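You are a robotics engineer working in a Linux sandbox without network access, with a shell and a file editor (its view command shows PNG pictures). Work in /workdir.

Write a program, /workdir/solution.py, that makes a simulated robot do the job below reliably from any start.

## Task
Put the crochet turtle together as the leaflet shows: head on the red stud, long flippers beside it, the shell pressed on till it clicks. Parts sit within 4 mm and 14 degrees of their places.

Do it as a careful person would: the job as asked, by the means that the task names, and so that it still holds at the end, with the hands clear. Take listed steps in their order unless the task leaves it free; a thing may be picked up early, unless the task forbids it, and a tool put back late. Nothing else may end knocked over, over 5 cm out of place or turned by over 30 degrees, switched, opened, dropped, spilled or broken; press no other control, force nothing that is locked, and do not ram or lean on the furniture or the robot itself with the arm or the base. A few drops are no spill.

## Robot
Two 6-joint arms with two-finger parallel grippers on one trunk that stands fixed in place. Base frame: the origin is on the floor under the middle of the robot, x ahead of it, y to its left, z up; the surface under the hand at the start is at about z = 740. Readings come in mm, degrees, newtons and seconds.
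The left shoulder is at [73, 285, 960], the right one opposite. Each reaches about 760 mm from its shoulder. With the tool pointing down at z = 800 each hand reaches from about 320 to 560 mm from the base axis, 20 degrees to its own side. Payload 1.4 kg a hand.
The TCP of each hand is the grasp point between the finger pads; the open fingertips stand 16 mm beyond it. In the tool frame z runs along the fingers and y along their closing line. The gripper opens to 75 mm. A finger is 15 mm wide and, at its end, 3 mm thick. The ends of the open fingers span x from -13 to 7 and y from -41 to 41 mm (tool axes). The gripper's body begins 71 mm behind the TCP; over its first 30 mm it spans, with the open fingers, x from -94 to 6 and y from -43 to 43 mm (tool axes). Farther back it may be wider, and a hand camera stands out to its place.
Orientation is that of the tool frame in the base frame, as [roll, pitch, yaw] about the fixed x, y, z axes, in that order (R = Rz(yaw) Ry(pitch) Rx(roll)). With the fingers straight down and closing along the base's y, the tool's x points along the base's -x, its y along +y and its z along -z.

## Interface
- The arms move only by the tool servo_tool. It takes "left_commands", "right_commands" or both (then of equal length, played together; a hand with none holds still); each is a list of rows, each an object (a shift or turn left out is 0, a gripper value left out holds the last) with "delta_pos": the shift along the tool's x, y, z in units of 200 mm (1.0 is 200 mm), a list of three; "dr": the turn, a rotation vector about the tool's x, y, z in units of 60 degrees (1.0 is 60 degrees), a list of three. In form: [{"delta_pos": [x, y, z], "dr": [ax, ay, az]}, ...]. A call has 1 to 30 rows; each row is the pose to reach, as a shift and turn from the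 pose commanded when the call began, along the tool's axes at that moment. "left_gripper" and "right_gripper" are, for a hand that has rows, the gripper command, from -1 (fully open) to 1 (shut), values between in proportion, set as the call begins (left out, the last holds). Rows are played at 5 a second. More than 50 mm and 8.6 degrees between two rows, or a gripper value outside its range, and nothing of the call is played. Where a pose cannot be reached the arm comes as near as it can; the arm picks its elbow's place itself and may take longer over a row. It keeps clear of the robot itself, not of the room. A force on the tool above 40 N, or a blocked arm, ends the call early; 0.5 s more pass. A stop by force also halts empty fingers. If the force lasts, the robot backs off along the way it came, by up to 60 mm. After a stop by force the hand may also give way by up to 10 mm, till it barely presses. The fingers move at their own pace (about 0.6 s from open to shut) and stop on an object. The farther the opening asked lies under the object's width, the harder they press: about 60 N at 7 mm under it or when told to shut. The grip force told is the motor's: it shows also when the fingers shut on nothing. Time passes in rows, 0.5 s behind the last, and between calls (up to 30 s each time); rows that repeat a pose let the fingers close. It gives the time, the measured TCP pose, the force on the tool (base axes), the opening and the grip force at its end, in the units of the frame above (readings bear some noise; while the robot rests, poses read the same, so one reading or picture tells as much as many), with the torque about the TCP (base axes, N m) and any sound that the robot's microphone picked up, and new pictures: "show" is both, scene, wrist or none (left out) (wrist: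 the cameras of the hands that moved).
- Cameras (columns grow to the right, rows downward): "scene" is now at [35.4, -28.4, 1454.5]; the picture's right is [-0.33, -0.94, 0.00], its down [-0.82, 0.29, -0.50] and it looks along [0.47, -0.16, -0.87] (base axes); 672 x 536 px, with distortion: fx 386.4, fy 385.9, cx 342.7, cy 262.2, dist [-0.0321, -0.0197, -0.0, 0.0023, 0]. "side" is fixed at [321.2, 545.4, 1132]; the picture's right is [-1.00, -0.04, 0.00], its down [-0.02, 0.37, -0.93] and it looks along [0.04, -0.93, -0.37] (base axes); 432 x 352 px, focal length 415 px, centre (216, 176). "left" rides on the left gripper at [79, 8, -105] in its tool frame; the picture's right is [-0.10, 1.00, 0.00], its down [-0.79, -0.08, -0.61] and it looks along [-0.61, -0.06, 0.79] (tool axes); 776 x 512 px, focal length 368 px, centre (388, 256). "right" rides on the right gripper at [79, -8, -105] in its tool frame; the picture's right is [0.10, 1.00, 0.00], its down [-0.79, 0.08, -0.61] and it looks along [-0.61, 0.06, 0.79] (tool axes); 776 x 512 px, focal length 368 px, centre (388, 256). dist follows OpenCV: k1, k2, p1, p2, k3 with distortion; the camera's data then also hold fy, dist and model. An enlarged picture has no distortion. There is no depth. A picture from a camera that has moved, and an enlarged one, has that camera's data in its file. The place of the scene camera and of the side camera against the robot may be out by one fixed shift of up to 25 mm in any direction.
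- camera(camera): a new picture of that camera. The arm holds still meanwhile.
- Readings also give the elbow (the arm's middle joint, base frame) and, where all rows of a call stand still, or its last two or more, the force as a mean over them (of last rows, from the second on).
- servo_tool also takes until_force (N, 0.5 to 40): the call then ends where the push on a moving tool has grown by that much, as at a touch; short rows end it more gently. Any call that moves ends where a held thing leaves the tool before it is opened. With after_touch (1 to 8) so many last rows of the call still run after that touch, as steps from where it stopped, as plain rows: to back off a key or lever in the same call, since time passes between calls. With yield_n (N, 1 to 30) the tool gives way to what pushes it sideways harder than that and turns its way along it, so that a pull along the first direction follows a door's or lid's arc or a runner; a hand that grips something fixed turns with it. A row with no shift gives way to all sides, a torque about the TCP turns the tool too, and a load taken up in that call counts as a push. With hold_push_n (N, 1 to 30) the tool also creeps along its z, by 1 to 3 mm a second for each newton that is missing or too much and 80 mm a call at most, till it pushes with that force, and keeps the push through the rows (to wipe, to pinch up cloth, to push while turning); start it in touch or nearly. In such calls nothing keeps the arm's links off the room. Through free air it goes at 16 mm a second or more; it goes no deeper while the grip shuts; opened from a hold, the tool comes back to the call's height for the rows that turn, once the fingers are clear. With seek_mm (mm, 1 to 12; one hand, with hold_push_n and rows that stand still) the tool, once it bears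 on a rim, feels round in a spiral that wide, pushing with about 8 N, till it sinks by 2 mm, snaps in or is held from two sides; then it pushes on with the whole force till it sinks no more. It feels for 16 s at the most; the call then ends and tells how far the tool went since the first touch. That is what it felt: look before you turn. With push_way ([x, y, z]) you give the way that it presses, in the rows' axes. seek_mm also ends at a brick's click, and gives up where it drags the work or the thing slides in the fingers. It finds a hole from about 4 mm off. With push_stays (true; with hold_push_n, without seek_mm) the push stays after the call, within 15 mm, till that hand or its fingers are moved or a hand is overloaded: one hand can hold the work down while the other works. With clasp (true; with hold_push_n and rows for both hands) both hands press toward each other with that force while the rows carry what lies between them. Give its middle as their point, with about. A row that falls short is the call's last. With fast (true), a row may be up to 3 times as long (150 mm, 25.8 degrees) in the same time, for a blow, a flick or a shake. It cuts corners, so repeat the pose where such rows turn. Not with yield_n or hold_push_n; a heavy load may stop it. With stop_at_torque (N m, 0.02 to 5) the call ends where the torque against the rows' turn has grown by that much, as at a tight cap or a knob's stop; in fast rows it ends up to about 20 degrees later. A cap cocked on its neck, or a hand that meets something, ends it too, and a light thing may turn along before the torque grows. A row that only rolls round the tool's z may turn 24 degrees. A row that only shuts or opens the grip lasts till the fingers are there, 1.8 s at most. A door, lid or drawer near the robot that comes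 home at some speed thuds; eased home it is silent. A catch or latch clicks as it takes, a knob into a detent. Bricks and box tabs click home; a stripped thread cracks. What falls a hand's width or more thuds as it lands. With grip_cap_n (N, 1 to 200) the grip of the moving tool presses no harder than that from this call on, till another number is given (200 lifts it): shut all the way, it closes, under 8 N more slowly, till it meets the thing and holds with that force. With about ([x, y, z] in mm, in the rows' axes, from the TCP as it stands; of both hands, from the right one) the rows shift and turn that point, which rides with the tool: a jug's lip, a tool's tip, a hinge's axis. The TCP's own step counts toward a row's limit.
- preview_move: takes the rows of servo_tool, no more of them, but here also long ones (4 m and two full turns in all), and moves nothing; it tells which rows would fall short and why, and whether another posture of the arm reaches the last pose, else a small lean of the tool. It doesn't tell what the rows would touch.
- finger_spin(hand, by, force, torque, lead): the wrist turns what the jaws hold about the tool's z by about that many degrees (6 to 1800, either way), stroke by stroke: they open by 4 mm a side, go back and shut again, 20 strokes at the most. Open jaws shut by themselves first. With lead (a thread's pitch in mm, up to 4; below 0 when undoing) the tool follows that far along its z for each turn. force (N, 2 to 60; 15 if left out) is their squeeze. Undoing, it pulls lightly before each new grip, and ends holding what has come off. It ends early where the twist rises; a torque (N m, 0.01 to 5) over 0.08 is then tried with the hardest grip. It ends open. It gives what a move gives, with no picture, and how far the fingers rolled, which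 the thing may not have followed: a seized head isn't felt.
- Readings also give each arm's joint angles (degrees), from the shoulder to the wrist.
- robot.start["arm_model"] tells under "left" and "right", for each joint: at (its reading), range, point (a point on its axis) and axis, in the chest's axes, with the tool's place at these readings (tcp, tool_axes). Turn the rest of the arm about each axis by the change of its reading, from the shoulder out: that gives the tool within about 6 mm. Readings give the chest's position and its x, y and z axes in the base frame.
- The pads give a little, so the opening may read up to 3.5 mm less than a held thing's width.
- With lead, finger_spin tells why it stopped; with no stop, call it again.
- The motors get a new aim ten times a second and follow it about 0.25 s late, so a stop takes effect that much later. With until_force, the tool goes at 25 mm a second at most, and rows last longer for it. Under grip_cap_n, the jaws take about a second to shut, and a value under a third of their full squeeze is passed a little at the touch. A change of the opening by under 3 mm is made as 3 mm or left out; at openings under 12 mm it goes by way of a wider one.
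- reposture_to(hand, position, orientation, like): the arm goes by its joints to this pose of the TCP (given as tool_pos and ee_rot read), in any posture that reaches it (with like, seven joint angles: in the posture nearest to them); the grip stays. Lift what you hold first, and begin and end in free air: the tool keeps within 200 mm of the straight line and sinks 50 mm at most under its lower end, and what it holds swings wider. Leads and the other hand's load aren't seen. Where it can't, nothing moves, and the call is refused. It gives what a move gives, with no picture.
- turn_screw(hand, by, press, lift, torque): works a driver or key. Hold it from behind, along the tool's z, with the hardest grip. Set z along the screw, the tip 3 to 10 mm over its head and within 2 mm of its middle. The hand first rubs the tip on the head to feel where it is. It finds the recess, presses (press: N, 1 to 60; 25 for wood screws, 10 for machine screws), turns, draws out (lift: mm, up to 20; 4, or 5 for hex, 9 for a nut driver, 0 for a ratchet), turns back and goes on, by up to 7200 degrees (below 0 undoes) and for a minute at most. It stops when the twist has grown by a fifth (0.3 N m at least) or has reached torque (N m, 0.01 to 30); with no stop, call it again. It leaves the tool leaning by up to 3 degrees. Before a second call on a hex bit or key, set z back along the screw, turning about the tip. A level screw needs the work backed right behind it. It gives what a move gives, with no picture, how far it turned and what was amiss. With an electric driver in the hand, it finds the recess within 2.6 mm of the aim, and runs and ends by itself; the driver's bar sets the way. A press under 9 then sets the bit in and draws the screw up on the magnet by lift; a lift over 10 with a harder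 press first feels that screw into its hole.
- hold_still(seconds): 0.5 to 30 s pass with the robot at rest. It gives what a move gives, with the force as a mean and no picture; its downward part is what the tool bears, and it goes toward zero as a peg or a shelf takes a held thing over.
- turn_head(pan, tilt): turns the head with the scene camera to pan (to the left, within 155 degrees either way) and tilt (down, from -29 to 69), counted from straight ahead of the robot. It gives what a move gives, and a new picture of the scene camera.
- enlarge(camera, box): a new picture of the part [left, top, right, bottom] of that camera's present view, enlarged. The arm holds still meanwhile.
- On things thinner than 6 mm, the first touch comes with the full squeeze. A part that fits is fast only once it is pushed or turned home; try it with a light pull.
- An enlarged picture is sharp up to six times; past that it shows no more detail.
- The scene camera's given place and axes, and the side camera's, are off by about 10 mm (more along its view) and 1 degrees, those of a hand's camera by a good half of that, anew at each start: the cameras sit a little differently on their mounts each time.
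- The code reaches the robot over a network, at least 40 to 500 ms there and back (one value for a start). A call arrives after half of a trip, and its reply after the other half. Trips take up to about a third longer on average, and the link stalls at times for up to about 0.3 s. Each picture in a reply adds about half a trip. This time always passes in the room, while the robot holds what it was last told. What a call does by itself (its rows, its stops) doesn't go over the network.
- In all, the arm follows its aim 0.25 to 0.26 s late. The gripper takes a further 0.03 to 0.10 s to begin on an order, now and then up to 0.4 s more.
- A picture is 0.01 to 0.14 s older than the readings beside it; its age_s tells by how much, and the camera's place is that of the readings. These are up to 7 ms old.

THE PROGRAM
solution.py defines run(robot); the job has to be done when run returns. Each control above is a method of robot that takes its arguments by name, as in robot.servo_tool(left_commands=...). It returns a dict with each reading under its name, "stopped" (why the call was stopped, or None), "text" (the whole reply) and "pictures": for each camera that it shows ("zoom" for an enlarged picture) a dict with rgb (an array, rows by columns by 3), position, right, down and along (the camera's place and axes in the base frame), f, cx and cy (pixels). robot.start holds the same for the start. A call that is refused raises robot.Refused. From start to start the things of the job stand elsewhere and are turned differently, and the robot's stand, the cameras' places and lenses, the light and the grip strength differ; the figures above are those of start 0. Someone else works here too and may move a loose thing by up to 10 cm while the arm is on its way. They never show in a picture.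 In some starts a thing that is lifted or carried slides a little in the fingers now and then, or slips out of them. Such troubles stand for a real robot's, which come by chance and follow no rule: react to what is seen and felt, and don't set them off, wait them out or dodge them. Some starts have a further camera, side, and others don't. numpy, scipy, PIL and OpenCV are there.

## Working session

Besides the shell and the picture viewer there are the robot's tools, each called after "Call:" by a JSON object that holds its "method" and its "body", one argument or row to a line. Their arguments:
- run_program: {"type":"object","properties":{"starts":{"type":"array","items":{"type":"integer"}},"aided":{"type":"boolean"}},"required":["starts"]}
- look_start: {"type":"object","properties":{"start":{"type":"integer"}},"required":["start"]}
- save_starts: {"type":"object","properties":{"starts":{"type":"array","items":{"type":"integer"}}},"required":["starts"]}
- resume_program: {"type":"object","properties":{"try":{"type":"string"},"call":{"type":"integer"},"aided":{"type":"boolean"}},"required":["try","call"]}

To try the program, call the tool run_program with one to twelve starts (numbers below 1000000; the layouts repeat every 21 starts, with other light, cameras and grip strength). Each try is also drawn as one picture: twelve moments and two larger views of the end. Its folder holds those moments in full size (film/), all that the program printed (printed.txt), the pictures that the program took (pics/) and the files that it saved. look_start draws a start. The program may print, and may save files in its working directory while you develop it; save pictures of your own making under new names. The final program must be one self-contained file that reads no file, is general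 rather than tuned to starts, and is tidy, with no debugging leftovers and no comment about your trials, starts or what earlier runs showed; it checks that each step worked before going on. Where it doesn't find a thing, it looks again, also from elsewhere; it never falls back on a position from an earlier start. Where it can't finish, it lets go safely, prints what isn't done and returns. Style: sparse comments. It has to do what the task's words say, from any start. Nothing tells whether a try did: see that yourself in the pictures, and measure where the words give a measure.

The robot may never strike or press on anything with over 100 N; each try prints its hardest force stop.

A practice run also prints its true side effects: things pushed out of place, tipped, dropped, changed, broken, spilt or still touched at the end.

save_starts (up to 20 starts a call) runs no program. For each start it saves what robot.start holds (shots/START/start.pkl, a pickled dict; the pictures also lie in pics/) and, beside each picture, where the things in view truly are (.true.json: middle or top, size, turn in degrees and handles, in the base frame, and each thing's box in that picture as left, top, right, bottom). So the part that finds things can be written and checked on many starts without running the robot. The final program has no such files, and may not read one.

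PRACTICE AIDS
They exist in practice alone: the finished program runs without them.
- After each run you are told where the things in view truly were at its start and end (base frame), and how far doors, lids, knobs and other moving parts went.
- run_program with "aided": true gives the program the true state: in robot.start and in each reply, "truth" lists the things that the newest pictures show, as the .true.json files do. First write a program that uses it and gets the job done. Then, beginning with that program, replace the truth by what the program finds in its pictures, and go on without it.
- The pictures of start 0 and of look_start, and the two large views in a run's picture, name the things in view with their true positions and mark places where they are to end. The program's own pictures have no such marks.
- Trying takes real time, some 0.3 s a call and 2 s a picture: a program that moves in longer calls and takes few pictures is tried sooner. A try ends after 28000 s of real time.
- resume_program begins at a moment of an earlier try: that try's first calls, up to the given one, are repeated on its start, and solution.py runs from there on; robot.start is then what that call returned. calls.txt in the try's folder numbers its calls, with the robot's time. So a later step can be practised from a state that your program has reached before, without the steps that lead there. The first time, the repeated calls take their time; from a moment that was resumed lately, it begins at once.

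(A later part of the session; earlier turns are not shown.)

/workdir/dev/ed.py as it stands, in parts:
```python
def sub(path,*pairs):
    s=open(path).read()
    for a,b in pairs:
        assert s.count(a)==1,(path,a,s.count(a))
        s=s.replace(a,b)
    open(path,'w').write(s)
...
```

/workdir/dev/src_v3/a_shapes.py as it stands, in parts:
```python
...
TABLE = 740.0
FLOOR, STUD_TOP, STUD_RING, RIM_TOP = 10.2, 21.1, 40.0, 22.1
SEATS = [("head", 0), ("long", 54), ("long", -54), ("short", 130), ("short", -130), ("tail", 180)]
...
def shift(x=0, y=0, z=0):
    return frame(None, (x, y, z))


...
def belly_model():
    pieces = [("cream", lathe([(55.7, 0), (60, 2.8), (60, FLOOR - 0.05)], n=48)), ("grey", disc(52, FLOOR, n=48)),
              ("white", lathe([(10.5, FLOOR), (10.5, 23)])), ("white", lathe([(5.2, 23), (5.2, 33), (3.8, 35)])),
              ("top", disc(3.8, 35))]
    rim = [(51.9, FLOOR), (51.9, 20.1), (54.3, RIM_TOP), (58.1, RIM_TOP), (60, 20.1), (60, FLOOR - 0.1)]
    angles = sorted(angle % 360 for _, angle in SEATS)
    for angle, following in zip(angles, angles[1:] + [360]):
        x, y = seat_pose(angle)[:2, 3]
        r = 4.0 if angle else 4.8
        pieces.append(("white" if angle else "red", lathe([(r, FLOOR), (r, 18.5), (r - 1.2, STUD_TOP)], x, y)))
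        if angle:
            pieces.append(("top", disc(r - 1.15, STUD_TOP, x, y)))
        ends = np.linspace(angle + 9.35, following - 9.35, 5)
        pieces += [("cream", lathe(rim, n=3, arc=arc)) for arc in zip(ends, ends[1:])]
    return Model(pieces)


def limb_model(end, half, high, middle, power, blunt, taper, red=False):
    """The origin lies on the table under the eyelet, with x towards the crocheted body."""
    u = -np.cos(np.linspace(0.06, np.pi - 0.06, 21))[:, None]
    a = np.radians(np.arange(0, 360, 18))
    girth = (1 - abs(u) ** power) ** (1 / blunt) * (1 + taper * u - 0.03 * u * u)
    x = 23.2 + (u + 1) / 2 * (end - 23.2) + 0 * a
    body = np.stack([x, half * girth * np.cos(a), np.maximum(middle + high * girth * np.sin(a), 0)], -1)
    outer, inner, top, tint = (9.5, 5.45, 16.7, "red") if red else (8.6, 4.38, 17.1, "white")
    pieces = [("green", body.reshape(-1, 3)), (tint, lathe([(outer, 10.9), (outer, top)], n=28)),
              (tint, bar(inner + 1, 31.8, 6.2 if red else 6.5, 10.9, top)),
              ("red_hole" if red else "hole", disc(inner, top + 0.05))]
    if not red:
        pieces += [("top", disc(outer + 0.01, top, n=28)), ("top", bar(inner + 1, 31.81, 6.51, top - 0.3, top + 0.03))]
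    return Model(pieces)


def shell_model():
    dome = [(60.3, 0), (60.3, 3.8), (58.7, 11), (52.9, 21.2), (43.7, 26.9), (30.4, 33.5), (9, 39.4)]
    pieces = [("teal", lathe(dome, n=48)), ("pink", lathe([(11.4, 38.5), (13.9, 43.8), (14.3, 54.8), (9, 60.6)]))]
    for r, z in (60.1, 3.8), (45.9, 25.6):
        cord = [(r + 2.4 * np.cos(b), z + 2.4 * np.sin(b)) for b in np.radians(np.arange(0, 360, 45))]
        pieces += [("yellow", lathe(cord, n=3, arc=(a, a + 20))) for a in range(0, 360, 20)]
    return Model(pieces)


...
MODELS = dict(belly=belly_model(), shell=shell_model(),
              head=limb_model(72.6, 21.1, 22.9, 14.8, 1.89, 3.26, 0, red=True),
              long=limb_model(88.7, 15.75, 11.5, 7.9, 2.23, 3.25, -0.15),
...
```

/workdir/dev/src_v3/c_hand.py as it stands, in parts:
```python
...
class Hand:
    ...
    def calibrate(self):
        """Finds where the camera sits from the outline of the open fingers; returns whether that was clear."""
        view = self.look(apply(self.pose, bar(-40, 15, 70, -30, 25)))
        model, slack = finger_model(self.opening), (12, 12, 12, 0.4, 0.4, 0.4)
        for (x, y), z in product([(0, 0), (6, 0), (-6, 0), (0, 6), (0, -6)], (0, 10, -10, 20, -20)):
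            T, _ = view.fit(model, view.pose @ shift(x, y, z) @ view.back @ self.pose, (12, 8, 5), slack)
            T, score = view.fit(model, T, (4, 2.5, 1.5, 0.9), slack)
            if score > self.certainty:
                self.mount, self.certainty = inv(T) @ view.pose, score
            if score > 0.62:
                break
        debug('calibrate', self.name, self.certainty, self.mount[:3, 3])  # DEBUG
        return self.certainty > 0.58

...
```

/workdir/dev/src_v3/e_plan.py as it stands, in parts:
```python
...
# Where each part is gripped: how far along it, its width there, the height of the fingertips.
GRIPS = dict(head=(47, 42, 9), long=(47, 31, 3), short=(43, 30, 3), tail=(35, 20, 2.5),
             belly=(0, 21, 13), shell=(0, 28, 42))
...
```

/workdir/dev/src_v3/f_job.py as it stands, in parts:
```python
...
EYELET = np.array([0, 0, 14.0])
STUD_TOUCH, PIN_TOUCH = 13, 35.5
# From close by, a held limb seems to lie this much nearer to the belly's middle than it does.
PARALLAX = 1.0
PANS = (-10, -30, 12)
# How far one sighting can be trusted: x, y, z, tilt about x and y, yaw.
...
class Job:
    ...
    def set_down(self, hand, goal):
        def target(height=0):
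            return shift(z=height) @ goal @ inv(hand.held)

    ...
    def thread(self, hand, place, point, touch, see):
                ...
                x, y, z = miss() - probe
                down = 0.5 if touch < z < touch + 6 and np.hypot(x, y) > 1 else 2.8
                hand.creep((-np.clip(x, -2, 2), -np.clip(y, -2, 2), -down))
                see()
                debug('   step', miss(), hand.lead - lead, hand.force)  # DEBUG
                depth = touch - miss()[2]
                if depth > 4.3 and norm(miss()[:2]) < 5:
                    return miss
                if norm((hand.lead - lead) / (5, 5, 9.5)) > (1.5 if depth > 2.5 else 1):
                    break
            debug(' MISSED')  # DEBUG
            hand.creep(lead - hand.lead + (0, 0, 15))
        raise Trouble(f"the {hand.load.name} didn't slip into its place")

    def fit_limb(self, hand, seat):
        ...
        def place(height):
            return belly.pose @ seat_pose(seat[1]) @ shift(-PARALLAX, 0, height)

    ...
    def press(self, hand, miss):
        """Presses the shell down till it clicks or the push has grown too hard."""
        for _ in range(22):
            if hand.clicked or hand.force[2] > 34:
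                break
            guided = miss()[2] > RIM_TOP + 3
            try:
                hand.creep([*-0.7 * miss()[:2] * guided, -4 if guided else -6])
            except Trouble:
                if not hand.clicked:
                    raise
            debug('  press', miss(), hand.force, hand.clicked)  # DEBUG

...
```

```bash
cd /workdir && export OMP_NUM_THREADS=1 OPENBLAS_NUM_THREADS=1; python - <<'E'
exec(open('dev/ed.py').read())
sub('src/a_shapes.py',
("10.2, 21.1, 40.0, 22.1","10.2, 21.1, 40.0, 21.7"),
("(54.3, RIM_TOP), (58.1, RIM_TOP)","(54.7, RIM_TOP), (57.5, RIM_TOP)"),
("(9.5, 5.45, 16.7, \"red\")","(9.5, 5.9, 16.7, \"red\")"),
("6.2 if red else 6.5","6.0 if red else 6.5"),
("limb_model(72.6, 21.1, 22.9, 14.8, 1.89, 3.26, 0, red=True)","limb_model(73.0, 20.95, 22.9, 14.7, 1.92, 3.26, 0, red=True)"),
("(58.7, 11), (52.9, 21.2)","(59.5, 11), (52.1, 21.2)"),
("[(11.4, 38.5), (13.9, 43.8), (14.3, 54.8), (9, 60.6)]","[(11.8, 38.5), (13.5, 43.8), (14.8, 54.8), (9, 60.6)]"))
sub('src/c_hand.py',("if score > 0.62:","if score > 0.58:"),("self.certainty > 0.58","self.certainty > 0.54"))
sub('src/e_plan.py',("head=(47, 42, 9), long=(47, 31, 3), short=(43, 30, 3), tail=(35, 20, 2.5)","head=(47, 42, 9.5), long=(47, 31, 3.5), short=(43, 30, 3.5), tail=(35, 20, 3)"))
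sub('src/f_job.py',('''STUD_TOUCH, PIN_TOUCH = 13, 35.5
# From close by, a held limb seems to lie this much nearer to the belly's middle than it does.
PARALLAX = 1.0
''','''STUD_TOUCH, PIN_TOUCH = 11.5, 35
'''),("shift(-PARALLAX, 0, height)","shift(z=height)"),
("> (1.5 if depth > 2.5 else 1):","> (1 if -1.5 < depth < 2.5 else 1.5):"),
('''        for _ in range(22):
            if hand.clicked or hand.force[2] > 34:''','''        for _ in range(30):
            if hand.clicked or hand.force[2] > 36:'''))
E
./build.sh; head -30 dev/t_surv.py; time python dev/t_surv.py 2>&1 | tail -25
```

```text
1416 solution.py
exec(open('/workdir/dev/surv_data.py').read())
import time
TB={}
for st in range(21,41):
    L=data(st); P=[pic(L[n][3]) for n in(6,7)]; TH=[x for x in map(tpose,L[5][3]['truth']) if x]; B=dict(TH)['belly']
    t0=time.time(); t=Table([View(p,told_pose(p)) for p in P],[]); dt=time.time()-t0
    raw,sc=t.match('belly',t.belly.pose,(20,20,30,1,1,20)); fix=B[:3,3]-raw[:3,3]
    t=Table([View(p,shift(*fix)@told_pose(p)) for p in P],[]); line=''
    for k,T in TH:
        c=[p for p in t.parts() if p.kind==k]
        if not c: line+=' %s MISSING'%k; continue
        p=min(c,key=lambda p:norm((p.pose-T)[:2,3])); line+=' %s %2.0f/%3.0f'%(k[:2],norm((p.pose-T)[:2,3]),0 if k=='shell' else wrap(yaw_of(p.pose)-yaw_of(T)))
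    print(st,'%.1fs sc %.2f'%(dt,sc),fix.round(0),'near %.0f wall %.0f far %.0f'%(t.near,t.wall,t.far[(YS>-400)&(YS<300)].min()),line)
    TB[st]=dict(near=t.near,wall=t.wall,far=t.far,TH=TH)
pickle.dump(TB,open('dev/tables.pkl','wb'))
21 1.3s sc 0.55 [ 9. -6. -1.] near 240 wall -582 far 634  be  0/ -1 he  1/ -3 ta  3/ -3 lo  5/  0 sh  3/  2 lo  2/ -2 sh  3/  2 sh  3/  0
22 1.2s sc 0.55 [7. 6. 8.] near 238 wall -536 far 620  be  0/ -1 he  2/ -2 ta  0/  2 lo  2/  0 sh  2/  0 lo  1/ -2 sh  2/ -1 sh  5/  0
23 1.0s sc 0.61 [  8.  -3. -16.] near 242 wall -436 far 638  be  0/ -0 he  0/  0 ta  1/ -2 lo  1/ -2 sh  1/ -1 lo  0/  2 sh  1/  1 sh  3/  0
24 1.0s sc 0.57 [-3. -5.  7.] near 188 wall -488 far 572  be  0/  1 he  7/  2 ta  5/ -1 lo  9/  4 sh  4/ -2 lo  3/ -1 sh  3/  4 sh  4/  0
25 1.0s sc 0.60 [-13. -15.   4.] near 238 wall -586 far 636  be  0/ -0 he  1/  1 ta  2/ -2 lo  1/  1 sh  2/  0 lo  0/ -2 sh  2/ -1 sh  3/  0
26 1.0s sc 0.57 [-20. -28.   1.] near 190 wall -438 far 580  be  0/  1 he  3/ -0 ta  6/  0 lo  5/  3 sh  3/  4 lo  3/  3 sh  5/ -0 sh  2/  0
27 1.1s sc 0.59 [ 11.  14. -22.] near 186 wall -484 far 574  be  0/ -1 he  8/ -0 ta  3/ -1 lo  5/ -0 sh  2/ -1 lo  7/  1 sh  6/ -1 sh  9/  0
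28 1.2s sc 0.58 [  6.  16. -11.] near 286 wall -590 far 680  be  0/ -0 he  2/  0 ta  2/ -3 lo  2/  1 sh  2/  1 lo  1/  2 sh  2/  0 sh  3/  0
29 1.2s sc 0.56 [ 5.  9. 12.] near 236 wall -484 far 636  be  0/  0 he  1/ -0 ta  1/ -0 lo  2/  0 sh  1/  1 lo  1/ -2 sh  1/ -0 sh  2/  0
30 1.0s sc 0.57 [-4. -8. -7.] near 238 wall -538 far 636  be  0/ -0 he  1/  0 ta  1/ -3 lo  1/  1 sh  1/  2 lo  1/  2 sh  2/  0 sh  3/  0
31 1.1s sc 0.62 [10.  2.  2.] near 188 wall -536 far 578  be  0/  1 he  6/  3 ta  4/  1 lo  4/  1 sh  3/  1 lo  2/ -0 sh  4/  1 sh  2/  0
32 1.2s sc 0.64 [16. 20.  2.] near 184 wall -536 far 536  be  0/  0 he  1/ -1 ta  0/  2 lo  1/  1 sh  1/ -1 lo  0/ -1 sh  0/ -1 sh  1/  0
33 1.2s sc 0.59 [34.  5. -5.] near 194 wall -442 far 582  be  0/ -0 he  1/  4 ta  1/ -3 lo  2/ -0 sh  2/  1 lo  1/  1 sh  2/  2 sh  2/  0
34 1.2s sc 0.55 [  4. -20. -14.] near 238 wall -436 far 626  be  0/  0 he  1/  3 ta  2/ -2 lo  1/  2 sh  1/ -4 lo  1/ -1 sh  2/ -2 sh  4/  0
35 1.2s sc 0.56 [ 21. -10.   6.] near 192 wall -484 far 572  be  0/ -8 he  4/ -4 ta  2/  2 lo  5/ -1 sh  6/ -1 lo  3/ -3 sh  2/  1 sh  6/  0
36 1.2s sc 0.55 [ -1. -16.  -3.] near 238 wall -484 far 634  be  0/ -0 he  2/ -3 ta  1/ -0 lo  1/ -0 sh  1/ -0 lo  2/ -2 sh  1/ -1 sh  4/  0
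37 1.1s sc 0.61 [ 5. -0. 10.] near 192 wall -438 far 578  be  0/ -0 he  0/  2 ta  0/  1 lo  3/  2 sh  1/  1 lo  1/ -2 sh  1/ -2 sh  2/  0
38 1.0s sc 0.54 [-19.  -3.  -8.] near 238 wall -438 far 634  be  0/ -0 he  1/  2 ta  1/  1 lo  2/  0 sh  1/  0 lo  1/  1 sh  2/ -0 sh  2/  0
39 1.1s sc 0.61 [ -0. -15.  -4.] near 240 wall -582 far 636  be  0/  0 he  2/  2 ta  3/ -1 lo  4/ -2 sh  5/  1 lo  1/  0 sh  2/  3 sh  2/  0
40 1.1s sc 0.61 [-16.  18.  -2.] near 282 wall -584 far 682  be  0/ -0 he  4/  1 ta  2/  0 lo  2/ -0 sh  1/  0 lo  2/ -2 sh  3/  1 sh  4/  0
real	0m48.709s
user	0m44.723s
sys	0m2.775s
```

Call:
{"method": "run_program", "body": {
  "starts": [22,28,31,53,55,56]
}}

```text
start 22: the program ran to its end; ended at 510 s after 446 calls; force stops 0; side effects: none; picture: runs/017_start22/film.png
truly, at the start (base frame, mm): turtle belly middle [456.0, -68.0, 757.0], turned -135.0 degrees; turtle head middle [335.0, -282.0, 758.0], turned 17.0 degrees; turtle tail middle [599.0, 19.0, 748.0], turned 90.0 degrees; long flipper middle [320.0, 16.0, 749.0], turned 68.0 degrees; short flipper middle [416.0, 101.0, 750.0], turned 40.0 degrees; long flipper middle [418.0, -301.0, 749.0], turned -94.0 degrees; short flipper middle [308.0, -84.0, 750.0], turned -177.0 degrees; turtle shell middle [529.0, -371.0, 770.0], turned -76.0 degrees
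truly, at the end (base frame, mm): turtle belly middle [406.0, -125.0, 757.0], turned -41.0 degrees; turtle head middle [459.0, -173.0, 759.0], turned -42.0 degrees; turtle tail middle [355.0, -80.0, 748.0], turned 138.0 degrees; long flipper middle [484.0, -108.0, 749.0], turned 12.0 degrees; short flipper middle [340.0, -135.0, 750.0], turned -172.0 degrees; long flipper middle [399.0, -204.0, 749.0], turned -95.0 degrees; short flipper middle [407.0, -58.0, 750.0], turned 88.0 degrees; turtle shell middle [406.0, -125.0, 792.0], turned 15.0 degrees; skein middle [415.0, 465.0, 753.0], turned -60.0 degrees; skein middle [495.0, 465.0, 753.0], turned -20.0 degrees
truly, parts that move: teal kit box right side turns from 90 (shut) to 0 (open) degrees: 0 at the start, 0 to 0 on the way, 0 at the end; teal kit box right front ear turns from 90 (shut) to 0 (open) degrees: -0 at the start, -0 to -0 on the way, -0 at the end
.7 -0.1  0.7 -0.2  0.2 -1. ]
[410]  inspect ('long', -54) 0.60 0.73 [-0.1  0.4 -0.9 -0.5 -0.3  0.2]
[410]  inspect ('short', 130) 0.60 0.73 [ 0.4 -0.1 -0.6  0.2 -0.6 -0.4]
[410]  inspect ('short', -130) 0.60 0.62 [-0.2  0.4 -0.9  1.1  0.6 -0.8]
[410]  inspect ('tail', 180) 0.60 0.80 [ 0.5  0.1 -0.4  1.6  0.6 -0.6]
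[410]  travel right 1 0 16
[412]  sight right shell 0.59 [ 6.  -1.6 -0.9  0.6  0.8  5.8] z -0.9 tilt 1.0
[414]  sight right shell 0.6 [ 0.1 -0.5 -0.7 -0.1 -0.4 -0.3] z -1.5 tilt 0.6
[416]  at grasp [-1.  -0.5 -0.2 -0.3 -0.1  0.2] [8.5, -1.6, -0.6]
[417]  gripped 26.3 [-0.1 -0.6  0.6 -0.1  0.   0.2]
[419]    load 0.56 [-1.2  0.5  0.3 -0.2  0.  -0.1] 26.3
[419]  travel right 5 0 32
[423]    load 0.61 [ 0.4 -0.4 -0.3 -0.7 -0.5  0. ] 26.3
[423]   shell 0.78 belly [-0.1  0.3  0.3  0.1  0.1  0.1] rel [ -0.7  -0.6  55.2  -0.    0.3 129.8]
[426]    load 0.61 [ 0.   0.1 -0.2  0.2  0.1  0.1] 26.3
[426]   shell 0.78 belly [-0.1 -0.6 -0.6 -0.1  0.  -0. ] rel [ -0.8   0.1  43.1  -0.2  -0.7 131. ]
[428]    load 0.62 [ 0.  -0.   0.  -0.1 -0.1  0.1] 26.3
[428]   shell 0.75 belly [ 0.3  0.  -0.1  0.1 -0.  -0.1] rel [ -0.6   0.6  42.   -0.2  -0.8 131.2]
[428]    step [-0.   0.6 42. ] [-0.1 -0.3 -1.6] [-0.2, 0.4, 0.5]
[430]    load 0.63 [-0.  0. -0.  0.  0.  0.] 26.3
[430]   shell 0.77 belly [ 0.3 -0.2 -0.  -0.  -0.1  0. ] rel [ -0.5   1.   39.8  -0.3  -0.9 131.2]
[430]    step [ 0.3  0.8 39.8] [-0.5 -0.8 -2.3] [-0.9, -0.3, 0.5]
[432]    load 0.62 [ 0.   0.   0.1  0.  -0.   0.3] 26.3
[432]   shell 0.81 belly [-0.  -0.2  0.2 -0.  -0.   0. ] rel [ -0.5   0.6  36.5  -0.2  -0.9 131.6]
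[432]    step [ 0.   0.6 36.5] [-0.4 -1.4 -1.9] [0.0, -0.7, 0.3]
[434]    load 0.63 [-0.   0.  -0.   0.1  0.1  0.2] 26.3
[434]   shell 0.78 belly [ 0.8 -0.5 -0.1 -0.   0.1 -0.1] rel [ -0.4   0.5  33.2  -0.3  -0.8 131.9]
[434]    step [ 0.   0.5 33.2] [-0.9 -1.1 -1.2] [3.6, 2.1, 0.3]
[436]    load 0.6 [-0.   0.1  0.   0.1  0.1  0.1] 26.3
[436]   shell 0.77 belly [-0.1  0.1  0.  -0.   0.  -0. ] rel [ -0.6  -0.3  30.6  -0.4  -0.7 132. ]
[436]    step [-0.7  0.  30.6] [-0.4 -1.3 -1.4] [0.6, 0.2, 0.4]
[437]   press [-0.7 -0.8 26.4] [-0.8, -0.5, 0.5] False
[438]   press [-0.3 -0.3 23.5] [-0.1, 0.7, 1.5] False
[439]   press [-0.2 -0.1 22.8] [-1.0, 0.0, 3.4] False
[440]   press [ 0.  -0.3 22.3] [-0.1, 0.3, 5.6] False
[441] HEARD snap
[441]   press [-0.1 -0.  21.4] [0.9, 0.7, 8.1] True
[445]  closed 0.58 0.68 [ -0.   -1.1  22.9   0.2   1.  130.9]
[445]  travel right 1 0 34
The turtle is finished.

start 28: the program ran to its end; ended at 616 s after 447 calls; force stops 0; side effects: none; picture: runs/017_start28/film.png
truly, at the start (base frame, mm): turtle belly middle [533.0, -202.0, 757.0], turned -88.0 degrees; turtle head middle [366.0, -393.0, 758.0], turned -66.0 degrees; turtle tail middle [593.0, -86.0, 748.0], turned -165.0 degrees; long flipper middle [550.0, 29.0, 749.0], turned 95.0 degrees; short flipper middle [489.0, -36.0, 750.0], turned 85.0 degrees; long flipper middle [387.0, -241.0, 749.0], turned 65.0 degrees; short flipper middle [366.0, -93.0, 750.0], turned 10.0 degrees; turtle shell middle [596.0, -429.0, 770.0], turned -63.0 degrees
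truly, at the end (base frame, mm): turtle belly middle [379.0, 35.0, 757.0], turned 79.0 degrees; turtle head middle [393.0, 105.0, 759.0], turned 78.0 degrees; turtle tail middle [367.0, -31.0, 748.0], turned -100.0 degrees; long flipper middle [452.0, 68.0, 749.0], turned 24.0 degrees; short flipper middle [321.0, 1.0, 750.0], turned -150.0 degrees; long flipper middle [324.0, 93.0, 749.0], turned 134.0 degrees; short flipper middle [421.0, -17.0, 750.0], turned -51.0 degrees; turtle shell middle [379.0, 35.0, 792.0], turned 37.0 degrees; skein middle [465.0, 415.0, 753.0], turned -60.0 degrees; skein middle [545.0, 415.0, 753.0], turned -20.0 degrees; teal kit box right front ear middle [404.0, 510.0, 741.0], turned to -0.0 degrees (shut 90.0, open 0.0)
truly, parts that move: teal kit box right front ear turns from 90 (shut) to 0 (open) degrees: -0 at the start, -0 to -0 on the way, -0 at the end; teal kit box right side turns from 90 (shut) to 0 (open) degrees: 0 at the start, 0 to 0 on the way, 0 at the end; teal kit box right back ear turns from 90 (shut) to 0 (open) degrees: 0 at the start, 0 to 0 on the way, 0 at the end; teal kit box inner wall turns from 90 (shut) to 0 (open) degrees: -0 at the start, -0 to -0 on the way, -0 at the end; teal kit box wall top turns from 90 (shut) to 0 (open) degrees: -0 at the start, -0 to -0 on the way, -0 at the end; teal kit box right lid wing turns from 90 (shut) to 0 (open) degrees: 0 at the start, 0 to 0 on the way, 0 at the end
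 ('head', 0) 0.70 0.50 [-1.1 -0.4  1.3  0.5  0.2 -1.7]
[410]  inspect ('long', 54) 0.70 0.85 [ 0.4 -0.3 -0.9  0.8 -0.2  0.2]
[410]  inspect ('long', -54) 0.70 0.66 [-0.5 -0.8 -0.2 -0.2  0.  -0.3]
[410]  inspect ('short', 130) 0.70 0.67 [ 0.6  0.4 -0.9 -0.5 -1.6  0.4]
[410]  inspect ('short', -130) 0.70 0.94 [-0.2  0.3 -0.6  0.   0.5 -0.2]
[410]  inspect ('tail', 180) 0.70 0.73 [-0.5 -0.  -0.8 -0.2  0.3  0.5]
[410]  travel right 1 0 16
[412]  sight right shell 0.64 [ 1.3 -4.3  0.5 -0.4  0.9  2.1] z 0.5 tilt 1.0
[414]  sight right shell 0.7 [ 0.  -0.5 -1.  -0.2  0.  -0. ] z -0.6 tilt 1.1
[417]  at grasp [-0.1 -0.6  0.4  0.1 -0.3  0.2] [0.3, 0.1, 0.6]
[418]  gripped 26.9 [ 0.3 -0.4  1.  -0.2 -0.2  0.1]
[420]    load 0.69 [-0.7 -0.1  0.2  0.3 -0.1  0. ] 26.9
[420]  travel right 2 0 16
[424]    load 0.61 [ 0.2  0.  -0.2  0.1 -0.6  0.3] 26.9
[424]   shell 0.72 belly [ 1.5  0.9  0.6  0.  -0.1  0.2] rel [-1.2  0.4 59.6 -0.1  0.  21. ]
[427]    load 0.64 [-0.  -0.   0.  -0.   0.1  0.2] 26.9
[427]   shell 0.69 belly [ 0.   0.3 -0.2 -0.1  0.  -0. ] rel [ 0.4  0.  42.7 -0.1  1.1 21.2]
[429]    load 0.63 [ 0.  -0.   0.  -0.  -0.   0.1] 26.9
[429]   shell 0.77 belly [-0.3  0.3 -0.4 -0.  -0.  -0. ] rel [ 1.2 -0.3 40.4 -0.   1.  21.3]
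[429]    step [ 0.6  0.5 40.4] [-0.3 -0.3 -0.1] [-0.2, -1.1, -0.2]
[431]    load 0.62 [-0.   0.  -0.  -0.   0.1  0.2] 26.9
[431]   shell 0.70 belly [ 0.1  0.1 -0.1 -0.  -0.   0. ] rel [ 0.6  0.1 36.1 -0.   1.1 21.5]
[431]    step [ 0.1  0.1 36.1] [-0.4 -0.7  1.5] [-1.9, -0.2, -0.1]
[433]    load 0.65 [ 0.  -0.  -0.  -0.   0.   0.1] 26.9
[433]   shell 0.73 belly [-0.2  0.2 -0.   0.1 -0.   0.1] rel [ 0.2  0.4 33.2 -0.1  1.2 21.7]
[433]    step [-0.2 -0.2 33.2] [ 0.  -0.4  1.6] [0.9, -0.4, 1.4]
[435]    load 0.64 [-0. -0.  0. -0.  0.  0.] 26.9
[435]   shell 0.70 belly [ 0.3 -0.1  0.  -0.   0.1  0. ] rel [ 0.   0.5 30.9 -0.1  1.3 21.7]
[435]    step [-0.4 -0.3 30.9] [ 0.3 -0.5  1. ] [-0.9, -2.5, 0.3]
[437]    load 0.64 [-0.  -0.  -0.  -0.1  0.1  0.1] 26.9
[437]   shell 0.71 belly [-0.2 -0.2  0.  -0.   0.  -0.1] rel [-0.1  0.4 27.6 -0.1  1.5 21.8]
[437]    step [-0.3 -0.3 27.6] [ 0.3 -0.2  1.5] [-2.1, -1.4, -0.8]
[438]   press [ 0.1 -0.  25.3] [-0.2, -0.7, 0.5] False
[439]   press [ 0.1  0.4 23.9] [0.6, 0.9, 1.6] False
[440]   press [ 0.2  0.4 23. ] [-0.1, -1.0, 4.7] False
[441] HEARD snap
[441]   press [ 0.2  0.1 22.3] [0.9, 0.1, 6.3] True
[445]  closed 0.69 0.72 [-0.1 -0.6 23.4 -0.5  1.1 26.7]
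[445]  travel right 1 0 30
The turtle is finished.

start 31: the program ran to its end; ended at 906 s after 525 calls; force stops 1, the hardest at 40 N; side effects: none; picture: runs/017_start31/film.png
truly, at the start (base frame, mm): turtle belly middle [409.0, -110.0, 757.0], turned -155.0 degrees; turtle head middle [241.0, -439.0, 758.0], turned 97.0 degrees; turtle tail middle [401.0, 152.0, 748.0], turned -35.0 degrees; long flipper middle [264.0, 78.0, 749.0], turned 89.0 degrees; short flipper middle [327.0, 32.0, 750.0], turned 95.0 degrees; long flipper middle [342.0, -261.0, 749.0], turned -159.0 degrees; short flipper middle [269.0, -121.0, 750.0], turned -16.0 degrees; turtle shell middle [488.0, -335.0, 770.0], turned -178.0 degrees; leaflet middle [680.0, -202.0, 873.0], turned -91.0 degrees; leaflet middle [689.0, 280.0, 873.0], turned -90.0 degrees; skein middle [365.0, 465.0, 753.0], turned -60.0 degrees
truly, at the end (base frame, mm): turtle belly middle [379.0, 14.0, 757.0], turned 79.0 degrees; turtle head middle [396.0, 83.0, 759.0], turned 73.0 degrees; turtle tail middle [366.0, -53.0, 748.0], turned -100.0 degrees; long flipper middle [328.0, 74.0, 749.0], turned 128.0 degrees; short flipper middle [320.0, -17.0, 750.0], turned -155.0 degrees; long flipper middle [451.0, 49.0, 749.0], turned 27.0 degrees; short flipper middle [423.0, -37.0, 750.0], turned -46.0 degrees; turtle shell middle [379.0, 14.0, 792.0], turned 132.0 degrees; skein middle [365.0, 465.0, 753.0], turned -60.0 degrees; skein middle [445.0, 465.0, 753.0], turned -20.0 degrees
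truly, parts that move: teal kit box right front ear turns from 90 (shut) to 0 (open) degrees: -0 at the start, -0 to -0 on the way, -0 at the end; teal kit box right side turns from 90 (shut) to 0 (open) degrees: 0 at the start, 0 to 0 on the way, 0 at the end; teal kit box right back ear turns from 90 (shut) to 0 (open) degrees: 0 at the start, 0 to 0 on the way, 0 at the end; teal kit box right lid wing turns from 90 (shut) to 0 (open) degrees: 0 at the start, 0 to 0 on the way, 0 at the end
. ] rel [   4.5   -1.    58.1   -0.7   -0.8 -128. ]
[496]    load 0.66 [-0.  0. -0. -0.  0. -0.] 26.4
[496]   shell 0.83 belly [-1.  -1.4 -0.1 -0.  -0.  -0.2] rel [   1.     1.6   44.6   -0.5   -0.4 -128.1]
[500]    load 0.67 [-0.  -0.   0.   0.   0.  -0.2] 26.4
[500]   shell 0.81 belly [ 0.2  0.6 -0.1 -0.  -0.   0. ] rel [  -0.1   -0.8   42.3   -0.5   -0.7 -128.3]
[502]    load 0.66 [ 0.   0.  -0.   0.  -0.  -0.2] 26.4
[502]   shell 0.79 belly [ 0.7  0.2 -0.  -0.  -0.  -0. ] rel [  -1.4    0.2   39.    -0.5   -0.5 -128.5]
[502]    step [-0.4 -1.4 39. ] [0.3 0.6 0.6] [0.7, 0.1, 0.0]
[504]    load 0.69 [ 0. -0. -0.  0. -0.  0.] 26.4
[504]   shell 0.79 belly [ 0.2  0.5 -0.1 -0.   0.   0.1] rel [  -1.4    0.1   38.9   -0.5   -0.6 -128.5]
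[504]    step [-0.4 -1.4 38.9] [1.1 1.7 0.2] [-0.7, -1.3, -0.6]
[506]    load 0.68 [-0.  -0.   0.   0.   0.  -0.1] 26.4
[506]   shell 0.79 belly [ 0.2  0.6 -0.1 -0.   0.1  0. ] rel [  -0.4   -0.5   38.8   -0.4   -0.7 -128.6]
[506]    step [ 0.4 -0.5 38.8] [1.3 1.8 0. ] [-2.1, -2.4, 0.7]
[508]    load 0.67 [ 0.  0. -0. -0. -0.  0.] 26.4
[508]   shell 0.82 belly [ 0.  -0.2  0.1  0.  -0.1 -0. ] rel [   0.3   -1.1   37.5   -0.4   -0.8 -128.5]
[508]    step [ 1.2  0.  37.5] [ 0.1  1.9 -1.6] [-0.4, -0.7, 0.1]
[510]    load 0.68 [-0.  -0.   0.  -0.  -0.   0.1] 26.4
[510]   shell 0.81 belly [ 0.3 -0.   0.5 -0.1 -0.   0. ] rel [  -0.2    0.2   35.6   -0.5   -0.6 -128.5]
[510]    step [-0.2 -0.2 35.6] [ 0.1  1.8 -0.7] [1.2, 0.0, -0.6]
[512]    load 0.68 [ 0.  0. -0.  0. -0.  0.] 26.4
[512]   shell 0.80 belly [ 0.2  0.2 -0.2  0.   0.  -0. ] rel [   1.1   -0.8   34.5   -0.2   -1.  -128.5]
[512]    step [ 1.   0.9 34.5] [-0.5  0.9 -2.2] [2.0, 0.2, 0.4]
[514]    load 0.68 [-0.  -0.   0.  -0.   0.1 -0. ] 26.4
[514]   shell 0.79 belly [-0.4  0.1 -0.1  0.  -0.  -0. ] rel [   0.6   -0.1   32.9   -0.3   -0.9 -128.5]
[514]    step [ 0.3  0.5 32.9] [-0.7  0.7 -3.3] [0.4, -0.1, 0.7]
[516]    load 0.64 [ 0.   0.  -0.   0.  -0.1 -0. ] 26.4
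[516]   shell 0.82 belly [-0.1 -0.2  0.1 -0.   0.  -0. ] rel [   0.1    0.5   29.    -0.3   -0.9 -128.5]
[516]    step [-0.5  0.2 29. ] [-0.4  0.6 -2.2] [0.3, 0.2, 0.5]
[517]   press [-0.1  0.  25.2] [-0.7, -1.0, 1.1] False
[518]   press [ 0.1  0.1 23.8] [0.9, -1.6, 2.4] False
[519]   press [-0.3  0.6 23.6] [1.2, 1.3, 3.8] False
[520] HEARD snap
[520]   press [-0.4  0.2 22.4] [4.3, 1.1, 6.9] True
[524]  closed 0.65 0.60 [  -0.6    1.4   22.8    0.2   -0.6 -121.9]
[524]  travel right 1 0 30
The turtle is finished.

start 53: the program ran to its end; ended at 517 s after 388 calls; force stops 0; side effects: none; picture: runs/017_start53/film.png
truly, at the start (base frame, mm): turtle belly middle [331.0, -147.0, 757.0], turned 8.0 degrees; turtle head middle [226.0, -353.0, 758.0], turned -72.0 degrees; turtle tail middle [464.0, 24.0, 748.0], turned -173.0 degrees; long flipper middle [340.0, 15.0, 749.0], turned 67.0 degrees; short flipper middle [377.0, 184.0, 750.0], turned -112.0 degrees; long flipper middle [444.0, -209.0, 749.0], turned -96.0 degrees; short flipper middle [216.0, 9.0, 750.0], turned -132.0 degrees; turtle shell middle [442.0, -358.0, 770.0], turned -54.0 degrees; leaflet middle [639.0, -180.0, 873.0], turned -90.0 degrees; leaflet middle [639.0, 280.0, 873.0], turned -90.0 degrees; skein middle [315.0, 465.0, 753.0], turned -60.0 degrees; skein middle [395.0, 465.0, 753.0], turned -20.0 degrees
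truly, at the end (base frame, mm): turtle belly middle [364.0, -133.0, 757.0], turned -39.0 degrees; turtle head middle [420.0, -177.0, 759.0], turned -37.0 degrees; turtle tail middle [311.0, -89.0, 748.0], turned 141.0 degrees; long flipper middle [360.0, -212.0, 749.0], turned -94.0 degrees; short flipper middle [363.0, -66.0, 750.0], turned 91.0 degrees; long flipper middle [441.0, -112.0, 749.0], turned 16.0 degrees; short flipper middle [298.0, -145.0, 750.0], turned -170.0 degrees; turtle shell middle [364.0, -133.0, 792.0], turned -24.0 degrees; skein middle [315.0, 465.0, 753.0], turned -60.0 degrees; skein middle [395.0, 465.0, 753.0], turned -20.0 degrees; leaflet middle [639.0, 280.0, 873.0], turned -90.0 degrees; skein middle [475.0, 465.0, 753.0], turned 20.0 degrees
truly, parts that move: teal kit box right side turns from 90 (shut) to 0 (open) degrees: 0 at the start, 0 to 0 on the way, 0 at the end; teal kit box right back ear turns from 90 (shut) to 0 (open) degrees: 0 at the start, 0 to 0 on the way, 0 at the end; teal kit box right front ear turns from 90 (shut) to 0 (open) degrees: -0 at the start, -0 to -0 on the way, -0 at the end; teal kit box right lid wing turns from 90 (shut) to 0 (open) degrees: 0 at the start, 0 to 0 on the way, 0 at the end
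t ('head', 0) 0.64 0.47 [-0.2  0.1  0.6 -0.6  0.2  1.2]
[353]  inspect ('long', 54) 0.64 0.72 [-0.7 -0.4  0.7 -1.   0.2  0.9]
[353]  inspect ('long', -54) 0.64 0.86 [-0.3  0.5 -1.6 -1.5  0.3  0.3]
[353]  inspect ('short', 130) 0.64 0.73 [ 0.1  0.4 -1.2  0.8 -0.7 -0.4]
[353]  inspect ('short', -130) 0.64 0.55 [-0.1  0.5 -1.2  0.1  0.8 -0.7]
[353]  inspect ('tail', 180) 0.64 0.73 [ 0.4 -0.5 -0.6  0.5  0.8 -0.1]
[353]  travel right 1 0 25
[355]  sight right shell 0.59 [-4.  -4.3 -0.  -0.1  1.1  6.7] z -0.0 tilt 1.1
[357]  sight right shell 0.64 [-0.1 -0.3 -0.6 -0.1 -0.2 -0.3] z -0.6 tilt 1.0
[360]  at grasp [ 0.2  0.1 -0.9 -0.2 -0.2 -0.1] [-1.6, 0.9, 0.5]
[361]  gripped 26.8 [ 1.   0.4  0.1 -0.2  0.1 -0.1]
[363]    load 0.62 [-0.1  0.6  0.6  0.2 -0.   0.1] 26.8
[363]  travel right 5 0 32
[366]    load 0.63 [ 0.4  0.1 -0.2  0.2 -0.7 -0.1] 26.8
[366]   shell 0.77 belly [-0.8  0.6  0.1  0.   0.   0.1] rel [ 0.5 -0.9 53.8  0.2 -0.2 70. ]
[369]    load 0.62 [ 0.   0.   0.   0.1 -0.1 -0.1] 26.8
[369]   shell 0.75 belly [ 0.4 -0.  -0.3  0.  -0.1  0.1] rel [-0.7  0.2 44.2  0.2 -0.9 70.1]
[371]    load 0.63 [ 0.   0.   0.  -0.   0.   0.2] 26.8
[371]   shell 0.76 belly [-0.1 -0.4  0.  -0.   0.  -0.1] rel [-0.7  1.  41.4  0.3 -1.1 70.3]
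[371]    step [ 0.3  1.  41.4] [ 0.1 -0.8  0. ] [0.0, 0.4, 0.3]
[373]    load 0.62 [-0.1  0.   0.  -0.   0.2 -0.1] 26.8
[373]   shell 0.75 belly [ 0.1 -0.1 -0.2 -0.1  0.  -0. ] rel [-1.2 -0.2 38.7  0.2 -0.9 70.2]
[373]    step [-0.8  0.5 38.7] [ 0.8 -1.2  0.1] [-0.1, 0.6, 0.3]
[375]    load 0.63 [ 0.   0.   0.   0.  -0.1 -0.1] 26.8
[375]   shell 0.78 belly [ 0.3  0.  -0.1  0.   0.   0. ] rel [-0.9  0.7 35.4  0.2 -1.  70.1]
[375]    step [-0.1  0.9 35.4] [ 0.6 -1.9  0.7] [0.4, -0.7, -0.3]
[377]    load 0.62 [-0.   0.   0.  -0.   0.1  0.2] 26.8
[377]   shell 0.77 belly [ 1.1 -0.3  0.3  0.   0.  -0.2] rel [-0.8  0.3 33.4  0.2 -1.  70.3]
[377]    step [-0.2  0.6 33.4] [ 0.1 -1.7 -0.3] [-0.7, 0.4, -0.6]
[379]    load 0.62 [ 0.  -0.   0.  -0.  -0.1  0.1] 26.8
[379]   shell 0.78 belly [-0.3 -0.1 -0.  -0.1  0.  -0. ] rel [-0.2 -0.2 29.5  0.2 -1.1 70.4]
[379]    step [-0.1 -0.1 29.5] [ 0.4 -1.8  0.8] [0.9, -0.1, 0.6]
[380]   press [ 0.6 -0.2 25.6] [0.6, 0.0, 0.9] False
[381]   press [ 0.5 -0.3 23.6] [0.2, 0.0, 2.8] False
[382]   press [ 0.3 -0.2 23.2] [0.4, 1.3, 4.2] False
[383] HEARD snap
[383]   press [-0.4  0.4 22.5] [1.8, 0.3, 5.9] True
[387]  closed 0.62 0.72 [-0.2 -0.8 23.  -0.5  0.7 75.2]
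[387]  travel right 1 0 30
The turtle is finished.

start 55: the program ran to its end; ended at 552 s after 372 calls; force stops 0; side effects: none; picture: runs/017_start55/film.png
truly, at the start (base frame, mm): turtle belly middle [489.0, 31.0, 757.0], turned 173.0 degrees; turtle head middle [395.0, -187.0, 758.0], turned 69.0 degrees; turtle tail middle [326.0, -64.0, 748.0], turned -11.0 degrees; long flipper middle [320.0, 186.0, 749.0], turned 0.0 degrees; short flipper middle [429.0, 189.0, 750.0], turned -8.0 degrees; long flipper middle [508.0, -122.0, 749.0], turned -45.0 degrees; short flipper middle [310.0, 99.0, 750.0], turned -108.0 degrees; turtle shell middle [529.0, -248.0, 770.0], turned -2.0 degrees; skein middle [415.0, 565.0, 753.0], turned -60.0 degrees; skein middle [495.0, 565.0, 753.0], turned -20.0 degrees
truly, at the end (base frame, mm): turtle belly middle [378.0, -20.0, 757.0], turned 159.0 degrees; turtle head middle [310.0, 6.0, 759.0], turned 159.0 degrees; turtle tail middle [441.0, -44.0, 748.0], turned -20.0 degrees; long flipper middle [310.0, -62.0, 749.0], turned -148.0 degrees; short flipper middle [436.0, 13.0, 750.0], turned 28.0 degrees; long flipper middle [357.0, 58.0, 749.0], turned 105.0 degrees; short flipper middle [399.0, -83.0, 750.0], turned -71.0 degrees; turtle shell middle [378.0, -20.0, 792.0], turned 97.0 degrees
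, -1.0, -0.8]
[342]    load 0.61 [ 0.  -0.1 -0.  -0.1 -0.1  0. ] 27.0
[342]   shell 0.73 belly [-0.1  0.1 -0.   0.  -0.   0. ] rel [ -0.3  -1.9  35.3  -1.   -0.1 -57.6]
[342]    step [ 1.2  1.7 35.3] [ 0.7 -2.2 -3. ] [0.2, 0.5, -0.4]
[344]    load 0.61 [ 0.  -0.   0.  -0.  -0.  -0.1] 27.0
[344]   shell 0.74 belly [-0.2  0.   0.  -0.  -0.   0.1] rel [ -0.6  -1.9  35.1  -1.2  -0.1 -57.6]
[344]    step [ 1.4  1.5 35.1] [-0.7 -3.5 -3.3] [1.2, 1.6, 1.2]
[346]    load 0.62 [-0. -0. -0. -0. -0. -0.] 27.0
[346]   shell 0.77 belly [ 0.1  0.4  0.1  0.  -0.  -0. ] rel [ -0.6  -1.9  35.1  -1.7  -0.2 -57.6]
[346]    step [ 1.4  1.5 35.1] [-1.6 -4.4 -3.9] [1.5, 3.5, 1.2]
[346]  MISSED
[351]    load 0.61 [-0.1  0.1  0.   0.2  0.2  0.2] 27.0
[351]   shell 0.74 belly [ 1.  -0.7 -0.1  0.   0.1  0.1] rel [ -0.6   0.9  42.7   0.2   0.2 -57.7]
[353]    load 0.6 [-0.  -0.   0.   0.  -0.   0.1] 27.0
[353]   shell 0.76 belly [ 0.3 -0.6  0.2 -0.   0.   0.1] rel [ -0.8   0.4  40.3   0.2   0.2 -57.6]
[353]    step [ 0.7 -0.7 40.3] [-0.7 -0.  -0.6] [-0.4, -0.6, 1.0]
[355]    load 0.61 [ 0.  -0.  -0.  -0.   0.   0.2] 27.0
[355]   shell 0.75 belly [ 0.6  0.1 -0.2 -0.  -0.  -0. ] rel [ -0.9  -0.   37.8   0.1   0.2 -57.5]
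[355]    step [ 1.  -0.3 37.8] [-1.   0.3 -0.8] [0.3, 0.0, 0.1]
[357]    load 0.61 [-0.   0.   0.  -0.   0.   0.2] 27.0
[357]   shell 0.77 belly [-0.4 -0.2  0.  -0.   0.   0. ] rel [ -0.1  -0.2  37.1   0.1   0.2 -57.3]
[357]    step [ 0.3  0.1 37.1] [-1.7  0.1 -0.6] [-0.1, 0.3, 0.4]
[359]    load 0.61 [-0.1  0.1 -0.   0.4  0.3  0.2] 27.0
[359]   shell 0.75 belly [-0.1  0.2  0.   0.   0.  -0. ] rel [  0.4   0.8  34.5   0.7   0.3 -57.2]
[359]    step [-0.5 -0.6 34.5] [-1.5  0.5 -0.8] [-0.6, -0.6, 0.7]
[361]    load 0.6 [ 0.  -0.   0.  -0.   0.   0.1] 27.0
[361]   shell 0.77 belly [-0.   0.1 -0.1 -0.  -0.   0. ] rel [  0.4   0.5  31.4   0.7   0.3 -57.1]
[361]    step [-0.4 -0.3 31.4] [-1.1  0.9 -0.3] [-0.3, -0.3, 0.5]
[363]    load 0.58 [ 0.1 -0.2 -0.  -0.4 -0.4  0.1] 27.0
[363]   shell 0.74 belly [ 0.2 -0.   0.   0.  -0.  -0. ] rel [ -0.   -0.4  28.3   0.1   0.2 -57. ]
[363]    step [ 0.3  0.4 28.3] [-1.   0.6 -0.1] [-0.3, -0.7, 0.4]
[364]   press [-0.5 -0.1 23.8] [-1.3, -1.6, -0.5] False
[365]   press [ 0.2  0.5 23.2] [1.1, 0.7, 2.4] False
[366]   press [ 0.2  0.4 22.7] [2.1, 1.5, 5.5] False
[367] HEARD snap
[367]   press [ 0.1  0.3 21.6] [2.7, 2.2, 8.2] True
[371]  closed 0.64 0.69 [  0.5   0.4  22.7   0.4   0.6 -58.1]
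[371]  travel right 1 0 32
The turtle is finished.

start 56: the program ran to its end; ended at 437 s after 344 calls; force stops 0; side effects: none; picture: runs/017_start56/film.png
truly, at the start (base frame, mm): turtle belly middle [460.0, -100.0, 757.0], turned 88.0 degrees; turtle head middle [274.0, -252.0, 758.0], turned -119.0 degrees; turtle tail middle [445.0, 35.0, 748.0], turned 156.0 degrees; long flipper middle [331.0, 36.0, 749.0], turned 42.0 degrees; short flipper middle [374.0, 158.0, 750.0], turned 60.0 degrees; long flipper middle [366.0, -294.0, 749.0], turned -94.0 degrees; short flipper middle [321.0, -75.0, 750.0], turned 135.0 degrees; turtle shell middle [487.0, -276.0, 770.0], turned 82.0 degrees; leaflet middle [680.0, -163.0, 873.0], turned -92.0 degrees; skein middle [365.0, 515.0, 753.0], turned -60.0 degrees; leaflet middle [689.0, 330.0, 873.0], turned -90.0 degrees
truly, at the end (base frame, mm): turtle belly middle [379.0, -116.0, 757.0], turned -29.0 degrees; turtle head middle [442.0, -150.0, 759.0], turned -28.0 degrees; turtle tail middle [320.0, -83.0, 748.0], turned 151.0 degrees; long flipper middle [452.0, -83.0, 749.0], turned 25.0 degrees; short flipper middle [316.0, -141.0, 750.0], turned -159.0 degrees; long flipper middle [390.0, -196.0, 749.0], turned -82.0 degrees; short flipper middle [366.0, -50.0, 750.0], turned 101.0 degrees; turtle shell middle [379.0, -116.0, 792.0], turned 112.0 degrees; skein middle [365.0, 515.0, 753.0], turned -60.0 degrees
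truly, parts that move: teal kit box right side turns from 90 (shut) to 0 (open) degrees: 0 at the start, 0 to 0 on the way, 0 at the end; teal kit box right front ear turns from 90 (shut) to 0 (open) degrees: -0 at the start, -0 to -0 on the way, -0 at the end

[308]  inspect ('head', 0) 0.66 0.60 [-0.3  0.   1.1  0.3  0.5  0.5]
[308]  inspect ('long', 54) 0.66 0.75 [-0.5 -0.7  0.5  0.2 -0.   0.1]
[308]  inspect ('long', -54) 0.66 0.71 [ 0.2  0.5 -1.2 -0.6 -0.5  0.5]
[308]  inspect ('short', 130) 0.66 0.82 [ 0.4 -0.6 -1.4  1.6 -1.2 -0. ]
[308]  inspect ('short', -130) 0.66 0.69 [ 0.3 -0.2 -0.5  0.1 -0.1 -0.4]
[308]  inspect ('tail', 180) 0.66 0.67 [ 0.  -0.7 -1.5  0.2 -0.7 -0.5]
[308]  travel right 1 0 24
[310]  sight right shell 0.62 [ 3.3  0.4  0.2 -0.3  1.1  5.4] z 0.2 tilt 1.1
[312]  sight right shell 0.71 [-0.5 -0.6 -0.8  0.1 -0.   0.5] z -0.5 tilt 1.1
[315]  at grasp [-0.9 -0.7  0.7  0.1 -0.2  0.3] [0.4, -0.1, 0.6]
[316]  gripped 26.6 [ 1.1 -1.   3.   0.1  0.1  0.4]
[318]    load 0.66 [-1.1 -1.   0.8  0.1  0.3 -0.1] 26.6
[318]  travel right 5 0 35
[321]    load 0.64 [ 0.4  0.  -0.1  0.1 -1.   0.1] 26.6
[321]   shell 0.74 belly [ 0.   0.1 -0.2 -0.   0.   0. ] rel [ 0.2 -1.  55.3  0.2 -0.5 58.2]
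[325]    load 0.63 [ 0.   0.   0.   0.1  0.  -0. ] 26.6
[325]   shell 0.75 belly [ 0.4 -0.5  0.1  0.  -0.  -0.1] rel [-0.6  0.2 42.6  0.2 -0.5 58.3]
[327]    load 0.64 [-0.   0.   0.   0.1  0.  -0.2] 26.6
[327]   shell 0.75 belly [-0.  -0.3 -0.2 -0.1  0.1  0. ] rel [-0.2  0.8 40.7  0.3 -0.5 58.1]
[327]    step [ 0.4  0.7 40.7] [-0.3 -0.5 -0.6] [-0.2, -0.5, 0.1]
[329]    load 0.64 [ 0.   0.  -0.   0.  -0.  -0.2] 26.6
[329]   shell 0.75 belly [ 0.6  0.   0.2  0.1 -0.1 -0.1] rel [-0.2  0.9 36.6  0.3 -0.5 57.9]
[329]    step [ 0.4  0.7 36.6] [-1.2 -0.9  0.4] [4.4, 3.3, 0.5]
[331]    load 0.62 [ 0. -0.  0. -0. -0. -0.] 26.6
[331]   shell 0.74 belly [-0.5  0.2 -0.1 -0.   0.   0.1] rel [-0.6 -0.1 33.2  0.2 -0.6 58.1]
[331]    step [-0.5  0.  33.2] [-0.4 -1.4  1.1] [3.1, 1.7, -0.7]
[333]    load 0.63 [ 0.  0. -0.  0. -0.  0.] 26.6
[333]   shell 0.76 belly [-0.1 -0.3 -0.   0.   0.  -0.1] rel [-0.5  0.1 30.8  0.3 -0.7 58.1]
[333]    step [-0.3  0.2 30.8] [ 0.2 -1.4  0.8] [0.9, 0.9, 0.1]
[335]    load 0.61 [-0.  -0.   0.  -0.   0.1 -0.1] 26.6
[335]   shell 0.75 belly [ 0.1 -0.  -0.2 -0.1  0.   0. ] rel [-0.1  0.6 28.6  0.3 -0.8 58.1]
[335]    step [ 0.3  0.5 28.6] [-0.2 -1.7  0.4] [-0.4, 0.1, 1.1]
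[336]   press [-0.4  0.  24.5] [0.6, 0.1, 0.5] False
[337]   press [-0.  -0.1 23.4] [0.4, 0.1, 2.8] False
[338]   press [ 0.  -0.5 22.4] [1.7, 0.8, 6.2] False
[339] HEARD snap
[339]   press [ 0.1 -0.2 21.6] [1.4, -0.5, 6.5] True
[343]  closed 0.60 0.68 [-0.3 -0.6 22.7 -0.3  0.9 58.6]
[343]  travel right 1 0 33
The turtle is finished.
```

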